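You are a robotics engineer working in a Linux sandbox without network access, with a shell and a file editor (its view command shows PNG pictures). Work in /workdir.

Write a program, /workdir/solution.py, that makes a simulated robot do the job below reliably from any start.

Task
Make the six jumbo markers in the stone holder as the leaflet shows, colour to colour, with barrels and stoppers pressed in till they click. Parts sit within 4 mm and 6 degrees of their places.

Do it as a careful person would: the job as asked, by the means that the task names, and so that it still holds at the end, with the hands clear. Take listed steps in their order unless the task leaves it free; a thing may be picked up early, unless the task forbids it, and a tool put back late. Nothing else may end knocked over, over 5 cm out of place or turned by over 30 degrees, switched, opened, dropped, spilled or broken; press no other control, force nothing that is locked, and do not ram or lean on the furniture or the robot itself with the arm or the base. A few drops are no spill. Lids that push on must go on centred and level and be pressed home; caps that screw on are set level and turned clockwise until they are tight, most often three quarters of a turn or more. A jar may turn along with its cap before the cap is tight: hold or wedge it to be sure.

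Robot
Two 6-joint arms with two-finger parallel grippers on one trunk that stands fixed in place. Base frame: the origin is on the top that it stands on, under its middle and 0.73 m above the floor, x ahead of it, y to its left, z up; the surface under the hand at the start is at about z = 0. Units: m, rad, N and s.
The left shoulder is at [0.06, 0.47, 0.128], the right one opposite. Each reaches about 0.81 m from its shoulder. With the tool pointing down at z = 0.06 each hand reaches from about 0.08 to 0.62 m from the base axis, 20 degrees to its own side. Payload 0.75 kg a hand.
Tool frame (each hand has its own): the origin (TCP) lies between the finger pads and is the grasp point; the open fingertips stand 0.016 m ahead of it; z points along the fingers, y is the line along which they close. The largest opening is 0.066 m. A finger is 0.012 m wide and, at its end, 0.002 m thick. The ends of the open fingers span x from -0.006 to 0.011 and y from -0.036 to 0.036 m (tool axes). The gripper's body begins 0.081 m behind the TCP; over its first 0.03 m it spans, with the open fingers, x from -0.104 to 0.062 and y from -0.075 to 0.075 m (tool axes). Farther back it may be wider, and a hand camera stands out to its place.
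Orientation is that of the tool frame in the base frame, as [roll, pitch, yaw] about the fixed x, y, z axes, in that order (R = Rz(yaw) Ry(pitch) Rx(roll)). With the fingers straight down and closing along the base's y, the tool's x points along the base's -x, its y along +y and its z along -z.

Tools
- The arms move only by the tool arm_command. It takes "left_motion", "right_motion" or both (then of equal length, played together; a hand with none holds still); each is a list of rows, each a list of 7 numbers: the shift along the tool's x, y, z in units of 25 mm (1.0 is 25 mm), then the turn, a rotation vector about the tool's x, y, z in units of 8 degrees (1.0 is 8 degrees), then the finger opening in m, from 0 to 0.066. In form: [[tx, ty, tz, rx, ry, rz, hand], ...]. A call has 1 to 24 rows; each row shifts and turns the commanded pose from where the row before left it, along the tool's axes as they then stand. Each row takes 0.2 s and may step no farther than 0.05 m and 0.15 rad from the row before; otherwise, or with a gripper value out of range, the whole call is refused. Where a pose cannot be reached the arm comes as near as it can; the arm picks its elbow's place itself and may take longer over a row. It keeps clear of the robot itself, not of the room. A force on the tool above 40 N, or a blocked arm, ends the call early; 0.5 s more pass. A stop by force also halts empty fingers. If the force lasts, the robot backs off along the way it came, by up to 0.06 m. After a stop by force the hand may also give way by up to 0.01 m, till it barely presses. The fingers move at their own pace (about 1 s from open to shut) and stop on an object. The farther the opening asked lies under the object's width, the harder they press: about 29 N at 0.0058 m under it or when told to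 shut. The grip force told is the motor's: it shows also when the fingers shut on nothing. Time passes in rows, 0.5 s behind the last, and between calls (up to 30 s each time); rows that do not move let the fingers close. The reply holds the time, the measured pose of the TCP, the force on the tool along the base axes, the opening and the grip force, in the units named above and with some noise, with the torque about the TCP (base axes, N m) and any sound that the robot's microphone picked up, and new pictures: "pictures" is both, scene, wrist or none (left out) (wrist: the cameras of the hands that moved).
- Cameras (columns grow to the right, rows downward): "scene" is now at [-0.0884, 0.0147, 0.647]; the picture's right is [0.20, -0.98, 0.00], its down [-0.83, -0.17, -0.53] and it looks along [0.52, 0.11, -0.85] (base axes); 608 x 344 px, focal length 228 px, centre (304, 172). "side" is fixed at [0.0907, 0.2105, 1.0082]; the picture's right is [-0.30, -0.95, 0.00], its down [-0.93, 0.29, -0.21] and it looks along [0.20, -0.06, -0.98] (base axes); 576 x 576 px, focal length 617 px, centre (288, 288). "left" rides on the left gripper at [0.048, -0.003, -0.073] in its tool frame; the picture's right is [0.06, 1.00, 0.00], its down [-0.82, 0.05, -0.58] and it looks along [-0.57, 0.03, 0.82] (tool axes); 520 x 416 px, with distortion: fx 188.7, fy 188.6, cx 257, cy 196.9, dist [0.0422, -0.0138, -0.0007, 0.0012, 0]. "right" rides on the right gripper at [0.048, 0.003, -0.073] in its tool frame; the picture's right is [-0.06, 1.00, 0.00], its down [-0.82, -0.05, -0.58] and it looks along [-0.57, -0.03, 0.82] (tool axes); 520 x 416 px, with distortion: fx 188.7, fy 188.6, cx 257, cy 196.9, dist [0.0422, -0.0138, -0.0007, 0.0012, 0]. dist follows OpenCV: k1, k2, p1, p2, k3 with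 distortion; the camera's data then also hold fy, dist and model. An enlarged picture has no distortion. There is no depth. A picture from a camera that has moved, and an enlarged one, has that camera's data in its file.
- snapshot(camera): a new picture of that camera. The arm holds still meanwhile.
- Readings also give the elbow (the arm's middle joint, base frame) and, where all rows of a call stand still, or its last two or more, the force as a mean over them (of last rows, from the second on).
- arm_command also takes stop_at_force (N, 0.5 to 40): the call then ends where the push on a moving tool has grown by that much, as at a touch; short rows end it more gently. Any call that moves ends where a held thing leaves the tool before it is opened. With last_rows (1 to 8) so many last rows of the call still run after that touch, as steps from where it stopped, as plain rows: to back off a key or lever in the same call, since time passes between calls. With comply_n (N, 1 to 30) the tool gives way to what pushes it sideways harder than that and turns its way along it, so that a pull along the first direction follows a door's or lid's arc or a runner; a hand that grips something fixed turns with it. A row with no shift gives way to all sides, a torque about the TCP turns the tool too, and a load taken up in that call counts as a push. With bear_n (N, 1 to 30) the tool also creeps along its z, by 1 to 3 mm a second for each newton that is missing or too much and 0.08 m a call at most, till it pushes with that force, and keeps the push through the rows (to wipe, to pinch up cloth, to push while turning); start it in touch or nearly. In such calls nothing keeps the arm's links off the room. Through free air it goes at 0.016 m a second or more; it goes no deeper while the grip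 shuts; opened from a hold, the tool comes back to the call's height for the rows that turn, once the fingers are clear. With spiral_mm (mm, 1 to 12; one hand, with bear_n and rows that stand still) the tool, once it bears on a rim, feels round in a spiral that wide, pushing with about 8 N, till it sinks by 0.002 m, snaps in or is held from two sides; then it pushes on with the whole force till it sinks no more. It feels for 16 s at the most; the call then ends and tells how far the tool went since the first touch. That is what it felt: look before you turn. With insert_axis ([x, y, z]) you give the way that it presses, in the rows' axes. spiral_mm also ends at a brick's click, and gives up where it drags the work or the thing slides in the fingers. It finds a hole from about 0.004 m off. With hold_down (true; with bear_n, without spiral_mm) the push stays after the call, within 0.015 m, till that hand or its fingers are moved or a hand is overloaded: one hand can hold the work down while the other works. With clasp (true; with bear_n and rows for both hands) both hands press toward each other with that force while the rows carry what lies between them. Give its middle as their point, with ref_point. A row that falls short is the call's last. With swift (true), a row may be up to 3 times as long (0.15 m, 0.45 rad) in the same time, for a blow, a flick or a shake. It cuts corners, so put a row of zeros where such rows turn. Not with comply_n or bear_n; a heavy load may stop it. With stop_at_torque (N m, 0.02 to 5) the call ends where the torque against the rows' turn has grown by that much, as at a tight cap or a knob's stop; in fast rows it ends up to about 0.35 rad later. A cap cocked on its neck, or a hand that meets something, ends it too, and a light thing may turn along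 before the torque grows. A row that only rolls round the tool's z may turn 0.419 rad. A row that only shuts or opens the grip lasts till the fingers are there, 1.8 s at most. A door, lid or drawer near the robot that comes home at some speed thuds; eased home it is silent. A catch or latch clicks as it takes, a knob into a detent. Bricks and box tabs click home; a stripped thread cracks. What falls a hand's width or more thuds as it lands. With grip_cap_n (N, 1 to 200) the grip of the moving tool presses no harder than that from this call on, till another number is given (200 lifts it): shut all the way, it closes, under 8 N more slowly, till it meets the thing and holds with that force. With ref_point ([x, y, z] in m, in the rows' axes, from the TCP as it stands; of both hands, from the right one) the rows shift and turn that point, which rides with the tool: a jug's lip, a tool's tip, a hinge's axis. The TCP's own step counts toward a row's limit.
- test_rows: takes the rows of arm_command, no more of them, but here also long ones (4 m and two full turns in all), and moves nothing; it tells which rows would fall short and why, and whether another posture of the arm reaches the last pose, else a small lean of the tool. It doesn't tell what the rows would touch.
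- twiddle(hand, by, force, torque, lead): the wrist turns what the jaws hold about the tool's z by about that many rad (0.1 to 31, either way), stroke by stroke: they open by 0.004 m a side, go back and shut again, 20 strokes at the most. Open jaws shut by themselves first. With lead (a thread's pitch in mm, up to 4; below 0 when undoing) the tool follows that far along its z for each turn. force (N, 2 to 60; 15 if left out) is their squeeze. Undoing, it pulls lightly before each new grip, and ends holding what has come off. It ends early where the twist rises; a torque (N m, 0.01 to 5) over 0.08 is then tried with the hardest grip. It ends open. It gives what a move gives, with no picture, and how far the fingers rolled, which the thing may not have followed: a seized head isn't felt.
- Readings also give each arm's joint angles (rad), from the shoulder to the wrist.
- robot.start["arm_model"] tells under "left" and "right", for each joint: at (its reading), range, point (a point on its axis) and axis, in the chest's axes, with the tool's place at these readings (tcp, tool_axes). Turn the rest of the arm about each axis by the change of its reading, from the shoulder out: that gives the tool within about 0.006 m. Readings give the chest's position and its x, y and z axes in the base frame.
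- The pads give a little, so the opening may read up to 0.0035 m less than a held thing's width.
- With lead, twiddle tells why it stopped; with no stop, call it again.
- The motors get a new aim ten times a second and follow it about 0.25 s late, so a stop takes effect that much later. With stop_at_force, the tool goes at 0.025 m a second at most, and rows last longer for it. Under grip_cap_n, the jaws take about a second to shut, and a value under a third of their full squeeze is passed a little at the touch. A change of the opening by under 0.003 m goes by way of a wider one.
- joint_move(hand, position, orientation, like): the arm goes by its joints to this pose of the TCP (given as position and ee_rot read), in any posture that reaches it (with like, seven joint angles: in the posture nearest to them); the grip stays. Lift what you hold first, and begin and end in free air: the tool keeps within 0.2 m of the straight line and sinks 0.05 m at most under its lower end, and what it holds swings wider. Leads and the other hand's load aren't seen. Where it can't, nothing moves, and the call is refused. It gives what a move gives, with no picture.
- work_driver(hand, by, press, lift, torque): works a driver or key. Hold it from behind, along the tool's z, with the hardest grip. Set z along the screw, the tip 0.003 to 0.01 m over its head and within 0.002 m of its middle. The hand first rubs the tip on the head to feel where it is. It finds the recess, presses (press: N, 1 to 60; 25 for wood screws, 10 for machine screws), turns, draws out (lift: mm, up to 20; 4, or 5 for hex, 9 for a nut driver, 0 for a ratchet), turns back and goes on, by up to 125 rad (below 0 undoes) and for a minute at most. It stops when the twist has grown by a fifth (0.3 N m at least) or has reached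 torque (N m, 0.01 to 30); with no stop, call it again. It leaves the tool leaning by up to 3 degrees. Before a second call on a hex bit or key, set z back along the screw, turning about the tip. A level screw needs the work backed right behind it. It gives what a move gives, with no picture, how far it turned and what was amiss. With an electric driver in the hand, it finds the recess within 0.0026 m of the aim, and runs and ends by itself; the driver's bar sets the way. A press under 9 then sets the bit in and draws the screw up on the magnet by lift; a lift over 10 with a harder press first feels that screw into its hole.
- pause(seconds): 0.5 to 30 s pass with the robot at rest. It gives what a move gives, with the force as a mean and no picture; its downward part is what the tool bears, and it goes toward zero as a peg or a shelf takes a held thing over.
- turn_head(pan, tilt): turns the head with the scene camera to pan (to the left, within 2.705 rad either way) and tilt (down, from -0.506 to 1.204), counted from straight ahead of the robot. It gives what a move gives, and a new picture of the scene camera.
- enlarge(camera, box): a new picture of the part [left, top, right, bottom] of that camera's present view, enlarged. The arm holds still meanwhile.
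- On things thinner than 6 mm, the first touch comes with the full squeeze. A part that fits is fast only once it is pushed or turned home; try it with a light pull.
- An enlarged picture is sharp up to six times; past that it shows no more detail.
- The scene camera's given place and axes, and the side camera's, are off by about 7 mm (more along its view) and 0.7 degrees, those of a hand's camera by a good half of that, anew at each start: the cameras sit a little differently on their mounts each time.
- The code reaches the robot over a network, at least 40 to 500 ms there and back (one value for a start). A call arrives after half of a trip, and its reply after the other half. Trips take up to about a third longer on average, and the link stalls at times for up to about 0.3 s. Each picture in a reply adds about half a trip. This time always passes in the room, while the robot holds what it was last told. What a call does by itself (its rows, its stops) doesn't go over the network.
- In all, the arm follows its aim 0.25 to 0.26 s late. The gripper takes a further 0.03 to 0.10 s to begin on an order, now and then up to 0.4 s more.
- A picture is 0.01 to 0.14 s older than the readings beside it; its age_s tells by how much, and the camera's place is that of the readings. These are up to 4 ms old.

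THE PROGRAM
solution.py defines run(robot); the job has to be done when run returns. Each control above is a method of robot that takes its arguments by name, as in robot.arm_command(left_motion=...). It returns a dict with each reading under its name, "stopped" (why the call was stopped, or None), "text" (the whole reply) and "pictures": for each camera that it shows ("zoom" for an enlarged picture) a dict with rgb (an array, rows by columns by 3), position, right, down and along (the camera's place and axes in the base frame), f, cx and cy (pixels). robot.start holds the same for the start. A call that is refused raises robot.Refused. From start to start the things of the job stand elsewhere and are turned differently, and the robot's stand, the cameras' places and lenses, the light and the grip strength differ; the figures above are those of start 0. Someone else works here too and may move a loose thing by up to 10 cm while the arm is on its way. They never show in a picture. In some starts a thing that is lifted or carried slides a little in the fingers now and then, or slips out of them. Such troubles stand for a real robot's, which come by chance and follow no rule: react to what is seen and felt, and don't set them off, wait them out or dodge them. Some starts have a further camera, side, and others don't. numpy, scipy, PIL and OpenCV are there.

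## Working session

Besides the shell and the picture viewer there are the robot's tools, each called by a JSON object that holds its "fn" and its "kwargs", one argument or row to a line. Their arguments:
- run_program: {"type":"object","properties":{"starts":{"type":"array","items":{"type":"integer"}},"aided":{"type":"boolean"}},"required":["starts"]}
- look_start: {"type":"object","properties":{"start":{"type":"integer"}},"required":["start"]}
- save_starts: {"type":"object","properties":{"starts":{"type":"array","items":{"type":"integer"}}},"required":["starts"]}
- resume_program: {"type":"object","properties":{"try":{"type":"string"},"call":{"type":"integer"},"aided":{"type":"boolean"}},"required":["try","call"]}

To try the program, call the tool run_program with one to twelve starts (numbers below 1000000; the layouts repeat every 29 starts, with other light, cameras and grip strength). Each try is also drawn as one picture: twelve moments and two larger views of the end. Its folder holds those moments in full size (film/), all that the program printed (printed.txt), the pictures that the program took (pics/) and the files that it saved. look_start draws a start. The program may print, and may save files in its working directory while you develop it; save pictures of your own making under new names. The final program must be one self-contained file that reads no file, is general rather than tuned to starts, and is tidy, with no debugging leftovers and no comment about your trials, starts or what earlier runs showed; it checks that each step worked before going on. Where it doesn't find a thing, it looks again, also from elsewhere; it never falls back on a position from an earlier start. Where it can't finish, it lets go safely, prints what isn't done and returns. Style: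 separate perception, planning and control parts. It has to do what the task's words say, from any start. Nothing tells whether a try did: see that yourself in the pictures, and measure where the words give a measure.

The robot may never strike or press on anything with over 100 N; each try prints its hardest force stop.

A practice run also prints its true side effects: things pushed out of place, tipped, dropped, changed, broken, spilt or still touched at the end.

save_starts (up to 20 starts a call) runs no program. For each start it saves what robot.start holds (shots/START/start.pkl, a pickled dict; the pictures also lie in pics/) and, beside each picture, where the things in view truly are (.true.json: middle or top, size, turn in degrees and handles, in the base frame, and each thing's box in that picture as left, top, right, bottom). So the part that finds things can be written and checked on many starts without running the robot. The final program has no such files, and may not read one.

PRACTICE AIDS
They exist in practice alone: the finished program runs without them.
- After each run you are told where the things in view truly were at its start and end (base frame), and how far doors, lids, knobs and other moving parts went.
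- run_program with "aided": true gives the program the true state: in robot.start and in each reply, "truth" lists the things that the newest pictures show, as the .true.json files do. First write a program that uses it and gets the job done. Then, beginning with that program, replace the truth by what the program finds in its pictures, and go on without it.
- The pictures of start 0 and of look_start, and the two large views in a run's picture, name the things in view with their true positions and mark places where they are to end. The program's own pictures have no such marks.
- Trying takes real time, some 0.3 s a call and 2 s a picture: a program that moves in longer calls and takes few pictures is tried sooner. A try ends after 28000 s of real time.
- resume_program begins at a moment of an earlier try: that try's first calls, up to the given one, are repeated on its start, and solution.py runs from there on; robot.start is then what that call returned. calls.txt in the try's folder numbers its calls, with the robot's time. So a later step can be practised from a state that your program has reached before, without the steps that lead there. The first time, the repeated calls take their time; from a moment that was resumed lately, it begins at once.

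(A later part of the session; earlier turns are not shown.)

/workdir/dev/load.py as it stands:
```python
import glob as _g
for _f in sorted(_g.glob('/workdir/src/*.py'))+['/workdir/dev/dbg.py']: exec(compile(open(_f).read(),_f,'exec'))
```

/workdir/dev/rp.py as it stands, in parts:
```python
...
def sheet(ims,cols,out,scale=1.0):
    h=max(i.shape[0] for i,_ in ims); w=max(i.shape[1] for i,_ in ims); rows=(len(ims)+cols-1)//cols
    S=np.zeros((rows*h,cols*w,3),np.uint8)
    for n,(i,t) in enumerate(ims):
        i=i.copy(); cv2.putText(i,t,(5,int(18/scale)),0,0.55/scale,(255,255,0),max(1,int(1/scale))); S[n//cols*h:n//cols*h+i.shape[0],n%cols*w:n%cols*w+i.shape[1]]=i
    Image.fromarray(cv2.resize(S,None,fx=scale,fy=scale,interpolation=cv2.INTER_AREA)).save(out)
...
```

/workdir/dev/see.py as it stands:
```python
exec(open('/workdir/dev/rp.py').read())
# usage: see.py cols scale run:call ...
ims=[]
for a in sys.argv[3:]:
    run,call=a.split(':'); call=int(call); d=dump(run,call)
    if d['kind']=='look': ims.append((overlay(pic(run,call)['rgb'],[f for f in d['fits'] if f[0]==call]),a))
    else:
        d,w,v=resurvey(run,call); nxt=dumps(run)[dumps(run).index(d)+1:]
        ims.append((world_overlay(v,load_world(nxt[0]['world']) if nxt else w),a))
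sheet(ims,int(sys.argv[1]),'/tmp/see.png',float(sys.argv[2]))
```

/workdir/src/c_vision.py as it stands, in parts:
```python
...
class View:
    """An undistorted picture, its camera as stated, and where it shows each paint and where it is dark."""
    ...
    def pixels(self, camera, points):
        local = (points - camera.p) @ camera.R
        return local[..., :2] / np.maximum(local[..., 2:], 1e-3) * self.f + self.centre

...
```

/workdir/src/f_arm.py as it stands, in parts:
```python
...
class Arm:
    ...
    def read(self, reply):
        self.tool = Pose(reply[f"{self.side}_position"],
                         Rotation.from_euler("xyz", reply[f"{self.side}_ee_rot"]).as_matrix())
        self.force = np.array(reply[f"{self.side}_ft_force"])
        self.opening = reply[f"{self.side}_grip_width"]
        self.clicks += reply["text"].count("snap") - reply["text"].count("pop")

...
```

```bash
cd /workdir && grep -v '   loose\|  block\|  offset\|  found [ygbp]' runs/019_start1039/trace.txt | awk '/LOOK #730/{f=1} f' | awk '/^TAKE yellow/{exit} {print}' | grep -v '^      \[.*\]  $' | cut -c1-150 | head -40; echo ....; grep -v '   loose\|  block\|  offset\|^      \[.*\]  $' runs/019_start1039/trace.txt | awk '/SEATED purple stopper/{f=1} f' | grep -v depth | cut -c1-130 | head -60; for f in runs/01[89]_*/trace.txt; do echo -n "$(( $(grep -o snap $f | wc -l) - $(grep -o 'pop' $f | wc -l) )) "; done
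```

```text
  LOOK #730 right span 0.016
  found orange stopper 0.9 [0.9, 0.9, 0.9, 0.69, 0.33]
  LOOK #733 right span 0.006
    measure orange stopper 79 0.9 [-0.61  0.16  0.71] [-1.   -0.   -0.01]
  eased [ 0.  -0.5] 4.936328456224817 4.406640088940666
  lowered 0 [-0.41  0.66  0.79]
  LOOK #738 right span 0.006
    measure orange stopper 83 0.97 [-0.07  0.16  0.19] [-1.   -0.   -0.02]
  lowered 0 [ 0.04 -0.37 -0.69]
  took orange stopper [ 6.29 -0.76 10.65] -69.88750898331641 [ 0.94  0.01 -0.34]
PUT orange stopper right 0.2 [0.19 0.03 0.01]
  LOOK #745 right span 0.016
    held kept orange stopper 32 0.7 [ 5.69 -0.05 10.47] -63.22 [-13.06  -0.08  19.93]
    held moved orange stopper 44 0.92 [ 6.83  0.   10.01] -71.53 [-13.09   0.13  16.67]
  LOOK #748 right span 0.016
    held kept orange stopper 31 0.66 [ 5.99 -0.11 10.43] -65.47 [-13.12   0.02  19.15]
    held moved orange stopper 46 0.88 [ 6.97 -0.04 10.  ] -72.74 [-13.09  -0.05  16.23]
  lowered 0 [-0.41  0.84  0.37]
....
  SEATED purple stopper [104.05   2.36 151.98] [ 0.01 -0.01  1.  ]
TAKE orange stopper right 2.7 [0.19 0.03 0.01] [-0.71 -0.71  0.  ]
  LOOK #1001 right span 0.016
    locate core rack 187 0.94 [-4.92  1.93 -1.34] [-0.87  0.27  0.51] 1
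  found orange stopper 0.94 [0.94, 0.94, 0.9, 0.63, 0.6]
  LOOK #1005 right span 0.006
    locate core rack 0 0.0 [0. 0. 0.] [0. 0. 0.] 1
    measure orange stopper 0 0.0 [ 0.  0. -0.] [-0.71 -0.7   0.  ]
  found orange stopper 0.0 []
TROUBLE the orange stopper is not where it was 
SURVEY #1013
  found orange stopper 0.88 [0.88, 0.88, 0.88, 0.79, 0.45, 0.45, 0.44, 0.44]
TAKE orange stopper right 6.5 [ 0.1  -0.04  0.01] [-0.96  0.29 -0.  ]
  LOOK #1016 right span 0.016
  found orange stopper 0.86 [0.86, 0.85, 0.85, 0.49, 0.13]
  LOOK #1019 right span 0.006
    measure orange stopper 74 0.8 [-0.32 -0.08  0.35] [-0.95  0.3  -0.01]
  eased [0. 1.] 5.144375269957547 4.148697988025378
  lowered 0 [0.17 0.42 0.76]
  LOOK #1024 right span 0.006
    measure orange stopper 80 0.82 [-0.45 -0.04  1.55] [-0.95  0.3  -0.01]
  lowered 0 [-0.28  0.89  1.11]
  took orange stopper [ 2.7   0.77 12.45] -109.77756097361443 [0.94 0.   0.34]
PUT orange stopper right 0.3 [ 0.14 -0.09  0.01]
  LOOK #1032 right span 0.016
    held kept orange stopper 52 0.8 [-0.08 -0.03 16.22] -112.84 [-19.44   0.02   8.07]
    held moved orange stopper 52 0.8 [-0.13 -0.04 16.28] -112.99 [-19.46   0.02   8.08]
  LOOK #1035 right span 0.016
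    held kept orange stopper 57 0.85 [-0.06 -0.08 16.19] -113.16 [-19.36  -0.03   7.93]
  lowered 0 [-0.1  -0.55 -0.42]
TAKE orange stopper right 4.7 [ 0.14 -0.09  0.01] [-0.71 -0.71  0.  ]
  LOOK #1056 right span 0.016
  found orange stopper 0.87 [0.87, 0.87, 0.54, 0.35, 0.29, 0.2, 0.0, 0.0]
  LOOK #1059 right span 0.006
    measure orange stopper 80 0.87 [-0.31 -0.4   1.05] [-0.71 -0.71 -0.  ]
  eased [0. 1.] 5.183388375253199 3.2073074664742593
  lowered 0 [-1.1   0.16 -0.35]
  LOOK #1064 right span 0.006
    measure orange stopper 86 0.88 [-0.88 -0.33  0.04] [-0.7  -0.71 -0.  ]
  lowered 0 [ 0.07 -0.    0.29]
  took orange stopper [-5.29 -0.38  7.98] 48.862128794608196 [-0.75  0.   -0.66]
PUT orange stopper right 1.5 final
  LOOK #1072 right span 0.016
    held kept orange stopper 51 0.82 [-5.1   0.02  6.66] 48.84 [10.71  0.02 20.48]
    held moved orange stopper 51 0.82 [-5.1   0.01  6.66] 48.82 [10.7   0.02 20.49]
    locate holder 596 0.82 [-2.05 -0.96  0.03] [ 0.28 -0.32 -0.59] 1
  LOOK #1075 right span 0.006
    held kept orange stopper 49 0.79 [-5.1   0.04  6.66] 48.97 [10.74  0.04 20.44]
    held moved orange stopper 49 0.79 [-5.1   0.04  6.67] 48.97 [10.74  0.04 20.46]
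    locate holder 359 0.91 [ 1.09 -0.61  0.33] [-0.02  0.05  0.32] 1
    measure orange barrel 116 1.0 [-0.26 -0.45 -0.04] [-0.01 -0.01  1.  ]
  lowered 0 [-1.12  0.59  3.55]
  LOOK #1082 right span 0.006
    held kept orange stopper 41 0.77 [-5.1   0.04  6.66] 48.97 [10.74  0.04 20.44]
    locate holder 353 0.82 [ 0.78 -0.08 -0.44] [ 0.02  0.08 -0.16] 1
    measure orange barrel 109 0.92 [ 0.2   0.06 -0.26] [-0.01 -0.01  1.  ]
  lowered 0 [-0.87 -0.24 -0.39]
  lowered 1 [-0.15  1.1  -1.18]
  lowered 2 [0.04 1.7  0.99]
  lowered 3 [ 0.61  0.85 -0.82]
12 12 12 12 12 12 12 12 12 12 12 12 12 12 12 12 
```

```bash
cd /workdir && grep -v '   loose' runs/019_start1039/trace.txt | grep -B6 -A3 "heard: pop" | cut -c1-135; python3 dev/see.py 2 0.7 019_start1039:642 019_start1039:657 019_start1039:701 019_start1039:730
```

```text
      [r #930 t=1138.8 n=1 p=[134.6 153.5 156.8] e=[-1.18  1.5  -0.08] a=0.3 f=[-0.1  0.6  3.4] w=17.4]  
  depth 6.9 push 1.4 tip [ 0.37  1.1  -6.92] top [ 0.23  0.72 -6.93]
      [r #931 t=1139.6 n=1 p=[134.5 153.7 156.2] e=[-1.14  2.09  2.32] a=0.3 f=[0.9 1.8 5.4] w=17.4]  
  depth 7.5 push 3.4 tip [ 0.31  1.42 -7.49] top [ 0.15  0.94 -7.51]
      [r #932 t=1140.4 n=1 p=[134.4 152.4 155.9] e=[-1.13  1.66  4.79] a=0.6 f=[-0.9 -5.4  5.3] w=17.4]  heard: snap
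  depth 7.9 push 3.3 tip [ 0.16 -0.23 -7.88] top [ 0.03 -0.42 -7.88]
      [r #933 t=1142.0 n=5 p=[134.5 152.4 156.3] e=[ -3.19   1.52 -12.27] a=1.4 f=[0.1 2.6 1.3] w=17.4]  heard: pop
  depth 7.5 push -0.7 tip [ 0.24 -0.23 -7.48] top [ 0.15 -0.42 -7.49]
      [r #934 t=1142.8 n=1 p=[134.8 152.4 156.2] e=[-2.81  1.27 -9.37] a=1.4 f=[-0.1  0.9  2.4] w=17.4]  
  depth 7.6 push 0.4 tip [ 0.54 -0.23 -7.58] top [ 0.45 -0.42 -7.59]
      [r #935 t=1143.6 n=1 p=[134.5 152.9 156.1] e=[-2.89  1.52 -6.47] a=1.1 f=[1.3 6.  3.9] w=17.4]  
  depth 7.6 push 1.9 tip [ 0.28  0.44 -7.64] top [ 0.16  0.1  -7.65]
      [r #936 t=1144.5 n=1 p=[134.6 153.8 155.9] e=[-2.7   2.48 -3.67] a=0.4 f=[1.  7.5 6.4] w=17.4]  
  depth 7.8 push 4.4 tip [ 0.46  1.63 -7.77] top [ 0.26  1.05 -7.78]
      [r #937 t=1145.3 n=1 p=[134.6 153.3 155.5] e=[-2.43  2.94 -1.23] a=0.6 f=[0.1 1.8 5. ] w=17.4]  heard: snap
  depth 8.2 push 3.0 tip [ 0.51  1.08 -8.17] top [ 0.26  0.55 -8.19]
      [r #938 t=1146.5 n=3 p=[134.6 152.9 155.9] e=[ -3.1    1.31 -11.87] a=1.6 f=[0.4 2.  0. ] w=17.4]  heard: pop
  depth 7.8 push -2.0 tip [ 0.49  0.63 -7.79] top [ 0.23  0.14 -7.8 ]
      [r #939 t=1147.3 n=1 p=[134.6 153.  156.2] e=[-2.93  1.53 -8.57] a=1.4 f=[1.  5.3 3. ] w=17.4]  
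  depth 7.5 push 1.0 tip [ 0.52  0.79 -7.47] top [ 0.24  0.25 -7.49]
```

View /tmp/see.png

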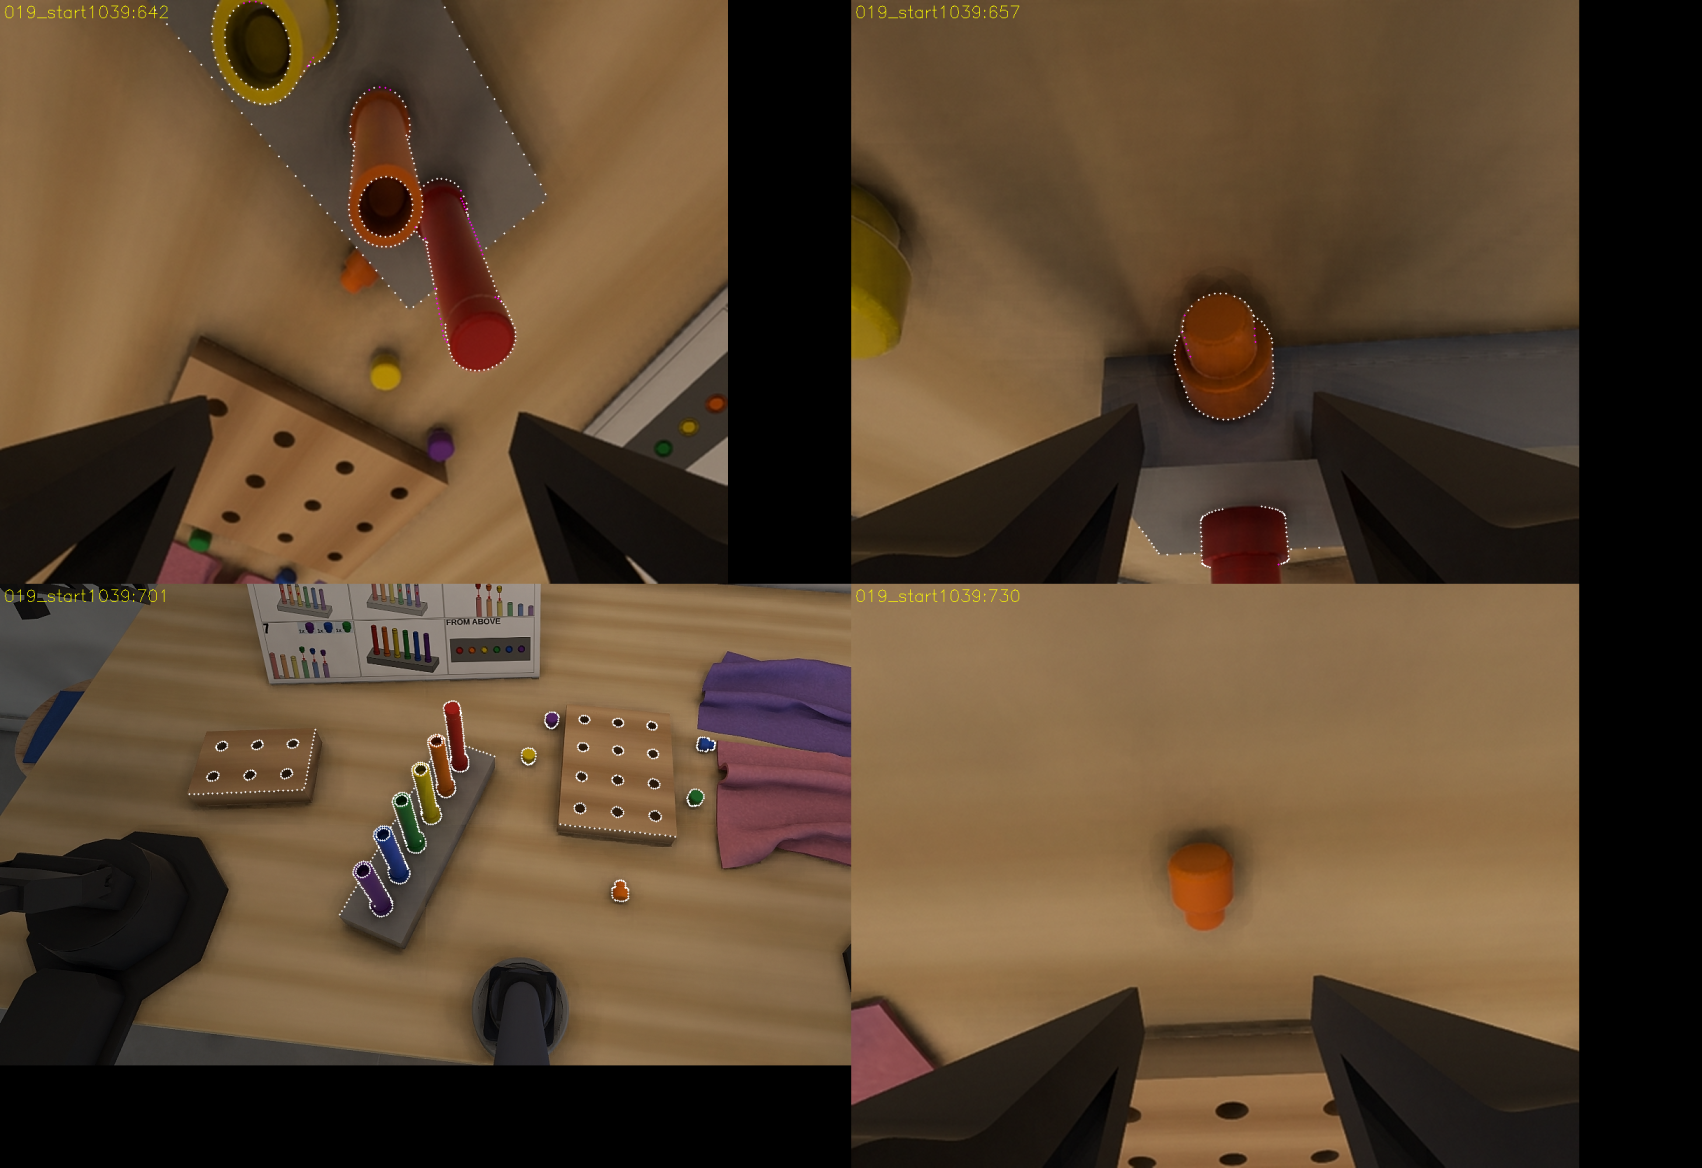

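```bash
cd /workdir && ls shots/*/pics/*side.png | wc -l && python3 - <<'E'
exec(open('/workdir/dev/rp.py').read())
import glob
ims=[]
fs=sorted(glob.glob('/workdir/shots/*/pics/*side.png'))
for f in fs[:1]+sorted(glob.glob('/workdir/shots/*/pics/*scene.png'))[:1]:
    j=json.load(open(f[:-4]+'.json')); j['rgb']=np.array(Image.open(f).convert('RGB')); v=View(j); im=cv2.resize(j['rgb'],None,fx=1.5,fy=1.5)
    for z in np.arange(0,0.66,0.05):
        for x,c in ((0,(255,0,0)),(-0.2*z,(0,255,0))):
            u=v.pixels(v.stated,np.array([x,0,z]))*1.5
            if abs(u).max()<3000: cv2.circle(im,tuple(u.astype(int)),3,c,-1)
    ims.append((im,f[-28:])); print(j['position'])
sheet(ims,2,'/tmp/see.png',0.8)
E
```

```text
40
[0.0907, 0.2105, 1.0082]
[-0.0884, 0.0147, 0.647]
```

View /tmp/see.png

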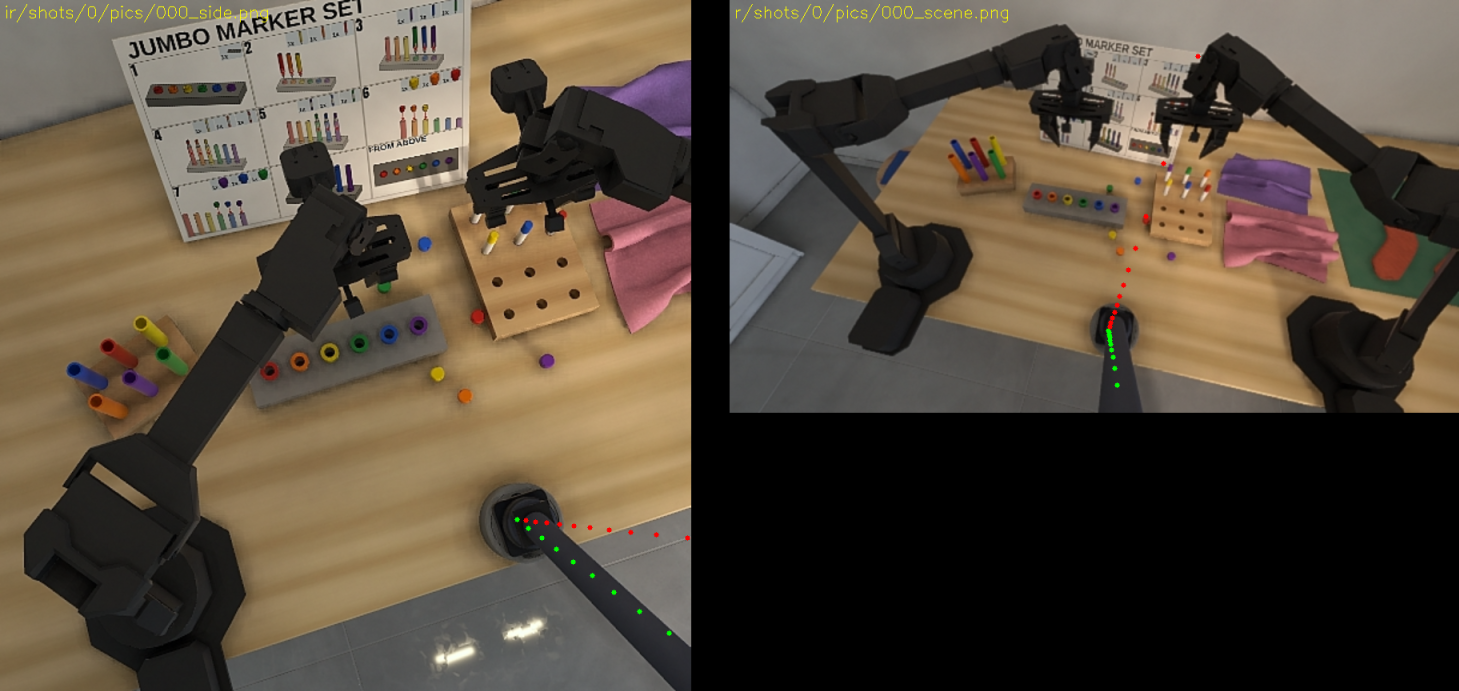

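```bash
cd /workdir; wc -l src/*.py; cat dev/build.sh
```

```text
    96 src/a_geom.py
   217 src/b_model.py
   384 src/c_vision.py
   234 src/d1_survey.py
   176 src/d2_eye.py
   363 src/e_plan.py
   133 src/f_arm.py
   288 src/g_hand.py
   135 src/h_job.py
  2026 total
#!/bin/bash
# usage: build.sh        -> final program (DEV lines stripped);  build.sh dev [extra files] -> with tracing
cd /workdir
if [ "$1" = dev ]; then shift; cat src/*.py dev/dbg.py "$@" > solution.py; else cat src/*.py | grep -v '# DEV$' > solution.py; fi
python3 -m py_compile solution.py && wc -l solution.py
```

```bash
cd /workdir; cat src/e_plan.py
```

```text
# ======================================================================================
# Planning: the arm, the grasp and the way
# ======================================================================================

UPPER_ARM, FOREARM, WRIST_TO_TCP = 0.306, 0.300, 0.200
REACH = 0.590               # of the wrist from the shoulder, a little short of the stretched arm
WRIST_PITCH = (0.32, 2.08)  # clear of the straight wrist and of the joint's stop
WRIST_ROLL = 2.6
LENS = np.array([0.046, 0.0, -0.074])
HOVER = 0.035               # the gap at which a hand first looks at what it is to take or enter
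SPINS = turn(np.radians(np.arange(0, 360, 10))[:, None] * UP)
SLANTS = np.radians([-140, -125, -110, -90, -70, -55, -30, -15, 0, 10, 18, 26, 34, 42, 49, 55, 61, 75, 90, 110, 125, 140])
BEST_SLANT = {BARREL: 0.35, CORE: 0.55, STOPPER: 0.5}
RELAY_COST = 3.0            # of setting a part down and taking it again
LEEWAY = 0.003              # how far off its middle a loose part may be gripped, to keep the fingers off its neighbour


class Linkage:
    """An arm's geometry, and how its grip truly lies from where the readings put the TCP.

    A posture is the arm's heading, the slopes of upper arm and forearm and the wrist's roll, pitch and roll.
    """

    def __init__(self, shoulder):
        self.shoulder = shoulder
        self.offset, self.grip_in_tool = np.zeros(3), Pose((0.0029, 0.0, 0.0008))
        self.sightings = []  # each a sensitivity and the error that was seen, scaled by how sure that is

    def grip(self, tool):
        return (tool @ self.grip_in_tool).shifted(self.offset)

    def tool(self, grip):
        return grip.shifted(-self.offset) @ self.grip_in_tool.inverse()

    def sensitivity(self, grip):
        """How the grip shifts and turns with likely errors of the joints, of the world's frame and of its own origin."""
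        _, (elbow,), (wrist,) = self.frames(self.postures(grip[None])[0])
        across, forearm = unit(np.cross(UP, wrist - self.shoulder)), unit(wrist - elbow)
        hinges = [(self.shoulder, 0.01 * UP), (self.shoulder, 0.01 * across), (elbow, 0.01 * across),
                  (wrist, 0.04 * forearm), (wrist, 0.04 * unit(np.cross(forearm, grip.axis))), (wrist, 0.05 * grip.axis)]
        hinges += [(MIDDLE, 0.01 * axis) for axis in np.eye(3)]
        return np.transpose([np.r_[np.cross(axis, grip.p - point), axis] for point, axis in hinges]
                            + [np.r_[shift, 0, 0, 0] for shift in (*0.01 * np.eye(3), *0.003 * grip.R.T)])

    def correct(self, tool, grip, weight):
        """Take in that the grip was seen at this pose while the readings gave that tool pose."""
        self.grip_in_tool.R = tool.R.T @ grip.R
        self.offset = grip.p - tool(self.grip_in_tool.p)
        error = np.r_[self.offset, rotvec_of(grip.R @ tool.R.T)]
        self.sightings.append(np.c_[self.sensitivity(grip), error] * weight / np.repeat([[0.0015], [0.007]], 3, axis=0))

    def expect(self, grip):
        """Take on the error that the sightings so far foretell near this grip pose."""
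        if self.sightings:
            rows = np.vstack(self.sightings[-40:])
            ways, seen = rows[:, :-1], rows[:, -1]
            error = self.sensitivity(grip) @ np.linalg.solve(ways.T @ ways + np.eye(ways.shape[1]), ways.T @ seen)
            self.offset, self.grip_in_tool.R = error[:3], turn(grip.R.T @ error[3:])

    @staticmethod
    def forearm_frames(heading, slope):
        return Rotation.from_euler("ZY", np.c_[heading, np.pi / 2 - slope])

    def postures(self, grips):
        """The nearest postures within the arm's limits, and the strain in each (infinite where it falls short)."""
        tools = self.tool(grips)
        x, y, height = (tools.p - WRIST_TO_TCP * tools.axis - self.shoulder).T
        wanted = norm([x, y, height], axis=0)
        span = np.clip(wanted, 0.16, REACH)
        slope, heading = np.arcsin(np.clip(height / span, -1, 1)), np.arctan2(y, x)
        upper = slope + np.arccos((UPPER_ARM ** 2 + span ** 2 - FOREARM ** 2) / (2 * UPPER_ARM * span))
        fore = slope - np.arccos((FOREARM ** 2 + span ** 2 - UPPER_ARM ** 2) / (2 * FOREARM * span))
        wrist = self.forearm_frames(heading, fore).as_matrix().swapaxes(1, 2) @ tools.R
        roll, spin = np.arctan2(wrist[:, 1, 2], wrist[:, 0, 2]), np.arctan2(wrist[:, 2, 1], -wrist[:, 2, 0])
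        pitch = np.arccos(np.clip(wrist[:, 2, 2], -1, 1))
        allowed = np.clip(pitch, *WRIST_PITCH)
        strain = (1.5 * excess(span, 0.49, REACH) + excess(pitch, 0.7, WRIST_PITCH[0]) + excess(pitch, 1.85, WRIST_PITCH[1])
                  + excess(np.hypot(x, y), 0.14, 0.07) + 0.2 * roll ** 2 + 0.1 * spin ** 2)
        short = (span != wanted) | (pitch != allowed) | (abs(roll) > 2.0) | (abs(spin) > WRIST_ROLL) | (abs(heading) > 2.0)
        return np.c_[heading, upper, fore, roll, allowed, spin], np.where(short, np.inf, strain)

    def frames(self, postures):
        """The grip's pose, the elbow and the wrist in each posture."""
        heading, upper, fore = postures.T[:3]
        forearm = self.forearm_frames(heading, fore)
        elbow = self.shoulder + UPPER_ARM * self.forearm_frames(heading, upper).apply(UP)
        wrist = elbow + FOREARM * forearm.apply(UP)
        R = (forearm * Rotation.from_euler("ZYZ", postures[:, 3:])).as_matrix()
        return self.grip(Pose(wrist + WRIST_TO_TCP * R[..., 2], R)), elbow, wrist


def excess(value, harmless, limit):
    """A cost that grows from 0 at a harmless value to 1 at the limit."""
    return np.maximum((value - harmless) / (limit - harmless), 0.0) ** 2


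def gripper_hull(*openings):
    """Points on the gripper in the grip's frame, each with the room that it needs as a fourth column."""
    points = []
    for back in (0.0, 0.006, 0.012, 0.02, 0.028, 0.038, 0.048, 0.06, 0.075):
        grown = min(back, 0.06)
        half, thickness = max(0.006, 0.005 + 0.38 * grown), 0.002 + 0.43 * grown
        points += [(x, side * (opening / 2 + y), TIP - back, 0.0015 + 0.08 * back) for side in (-1, 1)
                   for opening in openings for x in np.linspace(-half, half, 3) for y in (0.0, thickness)]
    for box in (((-0.021, 0.021), (-0.075, 0.075), (-0.098, -0.073)),    # the fingers' rail
                ((0.038, 0.061), (-0.012, 0.012), (-0.095, -0.072)),     # the hand's camera
                ((-0.107, -0.06), (-0.025, 0.025), (-0.115, -0.092)),    # the bracket opposite
                ((-0.125, -0.04), (-0.025, 0.025), (-0.14, -0.12))):
        xs, ys, zs = (np.linspace(low, high, 1 + int(np.ceil((high - low) / 0.025))) for low, high in box)
        points += [(x, y, z, 0.009) for x in xs for y in ys for z in zs]
    return np.array(points + [(0.0, 0.0, z, 0.048) for z in (-0.14, -0.17, -0.2)])


def part_hull(shape, pose):
    heights = np.arange(0.005, shape.length, 0.008)
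    return np.c_[pose(-heights[:, None] * UP), np.full(len(heights), shape.radius)]


class Obstacles:
    """All that an arm must keep clear of, as boxes with their upright edges rounded."""

    def __init__(self, world, linkages, but=()):
        self.solids = []
        for part in world.located():
            if part not in but:
                radius, length = part.shape.radius, part.shape.length
                self.add(part.pose @ Pose(-length / 2 * UP), (radius, radius, length / 2), radius)
        for block in world.blocks():
            self.add(block.pose @ Pose(block.size[2] / 2 * UP), np.array(block.size) / 2, 0.0)
        self.add(Pose(), (0.045, 0.045, 0.7), 0.045)  # the head's pole and its foot
        self.add(Pose(), (0.07, 0.07, 0.03), 0.07)
        for linkage in linkages:
            self.add(Pose(linkage.shoulder * LEVEL), (0.075, 0.075, 0.16), 0.075)
            self.add(Pose(linkage.shoulder * LEVEL), (0.105, 0.105, 0.02), 0.105)
        if world.leaflet is not None:
            left, right = world.leaflet
            back = unit(np.cross(left - right, UP))
            sheet = Pose((left + right) / 2, attitude(np.cos(0.4) * UP + np.sin(0.4) * back))
            self.add(sheet @ Pose((0.1, 0.0, 0.1)), (0.1, norm(left - right) / 2 + 0.01, 0.2), 0.0)

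    def add(self, pose, half, rounding):
        self.solids.append((pose, np.array(half) - rounding * LEVEL, rounding))

    def distance(self, points, most=0.1):
        """How far each point is from the nearest solid, up to most."""
        flat = points.reshape(-1, 3)
        nearest = np.full(len(flat), most)
        x, y, z = (np.ascontiguousarray(c) for c in flat.T)
        for pose, half, rounding in self.solids:
            low, high = (pose.p + sign * (abs(pose.R) @ half + rounding + most) for sign in (-1, 1))
            near = np.flatnonzero((x > low[0]) & (x < high[0]) & (y > low[1]) & (y < high[1]) & (z < high[2]))
            a, b, c = (abs((flat[near] - pose.p) @ pose.R) - half).T
            side = np.hypot(np.maximum(a, 0), np.maximum(b, 0)) + np.minimum(np.maximum(a, b), 0) - rounding
            gap = np.hypot(np.maximum(side, 0), np.maximum(c, 0)) + np.minimum(np.maximum(side, c), 0)
            nearest[near] = np.minimum(nearest[near], gap)
        return nearest.reshape(points.shape[:-1])

    def clearance(self, linkage, postures, hull):
        """The least room to spare round the hand and the forearm in each posture."""
        grips, elbow, wrist = linkage.frames(postures)
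        hand = hull[:, :3] @ grips.R.swapaxes(1, 2) + grips.p[:, None]
        forearm = wrist[:, None] + np.linspace(0.1, 1, 7)[:, None] * (elbow - wrist)[:, None]
        return np.minimum((np.minimum(self.distance(hand, 0.085), hand[..., 2] + 0.004) - hull[:, 3]).min(1),
                          self.distance(forearm).min(1) - 0.055)


def working_opening(shape):
    return 2 * shape.radius + 0.015


def holds(shape):
    """The ways to hold a part, as its poses in the grip's frame: each depth of pinch with each slant."""
    R = np.tile(turn((np.pi + SLANTS)[:, None] * [0.0, 1.0, 0.0]), (len(shape.pinches), 1, 1))
    return Pose(PINCH + np.repeat(shape.pinches, len(SLANTS))[:, None] * R[..., 2], R)


def slant_of(in_hand):
    """The angle between the fingers and the part's axis; above 0, its tip lies on the camera's side."""
    return np.arctan2(-in_hand.axis[..., 0], -in_hand.axis[..., 2])


def pinch_of(in_hand):
    return ((in_hand.p - PINCH) * in_hand.axis).sum(-1)


def clearing_lift(shape, pose, in_hand):
    """How far the hand must rise from gripping a part till the fingertips are clear of it."""
    return 0.006 + pinch_of(in_hand) * max(pose.axis[2], 0.0) + shape.radius * norm(pose.axis[:2])


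def least_room(part):
    """The room that a grip must leave. The more often a part could not be had, the more of the margin is given up."""
    return -0.001 * min(1 + len(part.not_at), 4)


@dataclass
class Move:
    """A plan to take a part with one arm and set it into a seat."""
    cost: float
    side: str
    grip: Pose
    seat: Seat


class Planner:
    def __init__(self, world, linkages):
        self.world, self.linkages = world, linkages

    def obstacles(self, *but):
        return Obstacles(self.world, self.linkages.values(), but)

    def best_grips(self, side, part, pose, in_hand, rise, host=None, shunned=(), asides=(0.0,)):
        """For each way of holding a part at this pose: the cost of the best grip pose, and that pose.

        The hand has to be able to come straight down from rise above, and to see the part on the way.
        It may keep aside by any of these distances along its x. Grips like the shunned ones cost more.
        """
        linkage, obstacles, count = self.linkages[side], self.obstacles(part, host), len(in_hand.p)
        spun = Pose(np.tile(pose.p, (len(SPINS), 1)), attitude(pose.axis) @ SPINS)
        ways, spins = np.divmod(np.arange(count * len(SPINS)), len(SPINS))
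        grips, rises = spun[spins] @ in_hand[ways].inverse(), (rise + np.zeros(count))[ways, None] * UP
        cost = np.where((grips.axis[:, 2] < -0.42) & (abs(grips.R[:, 2, 1]) < 0.15), 0.0, np.inf)
        for other in shunned:
            cost += 2.0 * np.exp(-(norm(grips.R - other.R, axis=(1, 2)) / 0.6) ** 2)
        hull = gripper_hull(2 * part.shape.radius, working_opening(part.shape))
        for share, weight in ((0.0, 1.0), (1.0, 0.3), (0.5, 0.0)):
            live = np.flatnonzero(np.isfinite(cost))
            if not len(live):
                break
            postures, strain = linkage.postures(grips[live].shifted(share * rises[live]))
            fine = np.isfinite(strain)
            room = np.full(len(live), -1.0)
            if fine.any():
                room[fine] = np.max([obstacles.clearance(linkage, postures[fine], hull + (aside, 0, 0, 0)) - abs(aside) / 4
                                     for aside in asides], axis=0)
            cramp = 1.5 * excess(room, 0.01, 0.0) + excess(room, 0.001, 0.0)
            cost[live] += np.where(room < least_room(part), np.inf, weight * np.where(fine, strain, 0) + cramp)
        live = np.flatnonzero(np.isfinite(cost))
        watched = host.pose.p - 0.008 * UP if host else grips[live](PINCH)
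        sight = watched + np.linspace(0.1, 0.8, 12)[:, None, None] * (grips[live](LENS) + rises[live] / 2 - watched)
        cost[live] += 2.0 * (obstacles.distance(sight, 0.01).min(0) < 0.003)
        best = cost.reshape(count, -1).argmin(1) + np.arange(count) * len(SPINS)
        return cost[best], grips[best]

    def setting_grips(self, side, part, seat, in_hand, shunned=()):
        """Like best_grips, for setting a part into a seat. The camera has to see its tip and the hole."""
        cost, grips = self.best_grips(side, part, seat.pose, in_hand, seat.depth + HOVER, seat.host, shunned)
        slant, sight = slant_of(in_hand), in_hand(part.shape.tip - HOVER * UP) - LENS
        cost = cost + excess(abs(slant), 0.3, 0.0)
        if seat.depth:
            cost = (cost + ((slant - BEST_SLANT[part.shape]) / 0.4) ** 2 + 6 * excess(slant, 0.3, 0.0)
                    + 4 * excess(np.arctan2(sight[:, 0], sight[:, 2]), 0.1, 0.18)
                    + 0.6 * (pinch_of(in_hand) > 0.025))
        return np.where(cost < 30.0, cost, np.inf), grips

    def free_spots(self, part):
        """A few bare spots of the table with room for a part, between the arms if possible."""
        spots = self.world.bare_spots
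        spots = spots[self.obstacles(part).distance(spots, 0.2) > 0.045 + part.shape.length / 2]
        spots = spots[np.argsort(norm(spots - MIDDLE, axis=1))]
        chosen = []
        for spot in spots:
            if len(chosen) < 8 and all(norm(spot - other) > 0.07 for other in chosen):
                chosen.append(spot)
        return chosen

    def interim_seats(self, part):
        """Places to set a part down on the way: first those where it stands, then those where it lies."""
        spots = self.free_spots(part)
        upright = [Seat(resting(STOPPER, spot, UP)) for spot in spots if part.shape is STOPPER]
        lying = [Seat(resting(part.shape, spot, axis)) for spot in spots for axis in level_directions(8)]
        return self.world.rack_seats(part) + upright, lying

    def plan(self, part, shunned):
        """The best move that brings a part into its marker, or to where the next move can; None if there is none.

        shunned lists the grips that have failed, for each arm.
        """
        sides, final, ways = list(self.linkages), self.world.final_seat(part), holds(part.shape)
        rise = clearing_lift(part.shape, part.pose, ways) + HOVER
        host, asides = final.host if self.world.in_seat(part) else None, (0.0,) if part.block else (0.0, LEEWAY, -LEEWAY)
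        taking = {side: self.best_grips(side, part, part.pose, ways, rise, host, shunned[side], asides) for side in sides}
        fitting = {side: self.setting_grips(side, part, final, ways)[0] for side in sides}

        def move_to(seat, setting, further):
            total = np.array([taking[side][0] + setting[side] for side in sides])
            arm, way = np.unravel_index(total.argmin(), total.shape)
            return Move(total.min() + further, sides[arm], taking[sides[arm]][1][way], seat)

        best = move_to(final, fitting, 0.0)
        least = min(taking[side][0].min() for side in sides) + min(fitting[side].min() for side in sides) + RELAY_COST
        for seats in self.interim_seats(part):
            for seat in seats:
                if best.cost <= least + 1.0:
                    break
                setting = {side: self.setting_grips(side, part, seat, ways)[0] for side in sides}
                further = min((setting[side] + fitting[side]).min() for side in sides) + RELAY_COST
                best = min(best, move_to(seat, setting, further), key=lambda move: move.cost)
            least += 3.0
        return best if np.isfinite(best.cost) else None

    def eased(self, side, part, grip):
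        """A grip on a loose part, shifted and turned a little where that gives the fingers more room; and that room."""
        linkage, steps = self.linkages[side], lattice((1.0, 0.5), (1.0, 0.5))
        turned = Pose(R=turn(0.1 * steps[:, :1] * UP) @ grip.R)
        grips = turned.shifted(grip(PINCH) - turned(PINCH) + LEEWAY * steps[:, 1:] * grip.R[:, 0])
        postures, strain = linkage.postures(grips)
        hull = gripper_hull(2 * part.shape.radius, working_opening(part.shape))
        room = np.where(np.isfinite(strain), self.obstacles(part).clearance(linkage, postures, hull), -1.0)
        best = np.argmax(np.minimum(room, 0.005) - 0.0005 * norm(steps, axis=1))
        note("  eased", steps[best], room[best] * 1000, room[len(room) // 2] * 1000)  # DEV
        return grips[best], room[best]

    def plan_held(self, side, part, in_hand, seats, shunned=()):
        """The best move into one of these seats for a part as it is held, or None."""
        options = [(*self.setting_grips(side, part, seat, in_hand[None], shunned), seat) for seat in seats]
        return min((Move(cost[0], side, grips[0], seat) for cost, grips, seat in options if np.isfinite(cost[0])),
                   key=lambda move: move.cost, default=None)

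    def pointing_at(self, side, spot, distance, tilt):
        """The grip pose that points at a spot from this far, tilted away from the arm's shoulder."""
        outward = unit((spot - self.linkages[side].shoulder) * LEVEL)
        axis = np.sin(tilt) * outward - np.cos(tilt) * UP
        return Pose(spot - distance * axis, attitude(axis))

    def nearer_side(self, spot):
        return min(self.linkages, key=lambda side: norm(spot - self.linkages[side].shoulder))

    def search_spots(self, part):
        """Spots from which to look over the whole table: first one arm's and the nearest to where a part was."""
        first = self.nearer_side(part.last_seen)
        spots = lattice((0.18, 0.18), (0.54, 0.18), (0.0, 1.0)) + (0.22, 0.0, 0.0)
        spots = [spot for spot in spots if all(norm((spot - arm.shoulder) * LEVEL) > 0.17 for arm in self.linkages.values())]
        return sorted([part.last_seen * LEVEL] + spots,
                      key=lambda spot: norm(spot - part.last_seen) + (self.nearer_side(spot) != first))

    def vantage(self, side, grip, hull):
        """The nearest pose back along the fingers that has plenty of room all round."""
        linkage = self.linkages[side]
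        postures, _ = linkage.postures(grip.shifted(-np.arange(0.015, 0.3, 0.02)[:, None] * grip.axis))
        room = self.obstacles().clearance(linkage, postures, hull)
        return linkage.frames(postures)[0][np.argmax(np.minimum(room, 0.03))]

    def route(self, side, start, goal, hull):
        """The grip's poses along the lowest clear way from start to goal, in three legs: up, across and down."""
        linkage, obstacles, best = self.linkages[side], self.obstacles(), None
        for extra in np.arange(0.0, 0.2, 0.025):
            height = max(start.p[2], goal.p[2]) + extra
            up, down = (linkage.postures(end.shifted(np.linspace(
                0.0, height - end.p[2], 2 + int((height - end.p[2]) / 0.03))[:, None] * UP))[0] for end in (start, goal))
            legs = [up, np.linspace(up[-1], down[-1], 2 + int(abs(up[-1] - down[-1]).max() / 0.07)), down[::-1]]
            postures = np.vstack(legs)
            places = linkage.frames(postures)[0].p
            aside = np.minimum(*(norm((places - end.p) * LEVEL, axis=1) for end in (start, goal)))
            spare = obstacles.clearance(linkage, postures, hull) - np.minimum(aside, 0.025)
            spare = spare[aside > 0.002].min(initial=0.0)
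            if best is None or spare > best[0] + 0.002:
                best = spare, legs
            if spare >= 0.0:
                break
        return [linkage.frames(leg)[0] for leg in best[1] if abs(leg[-1] - leg[0]).max() > 0.003]
```

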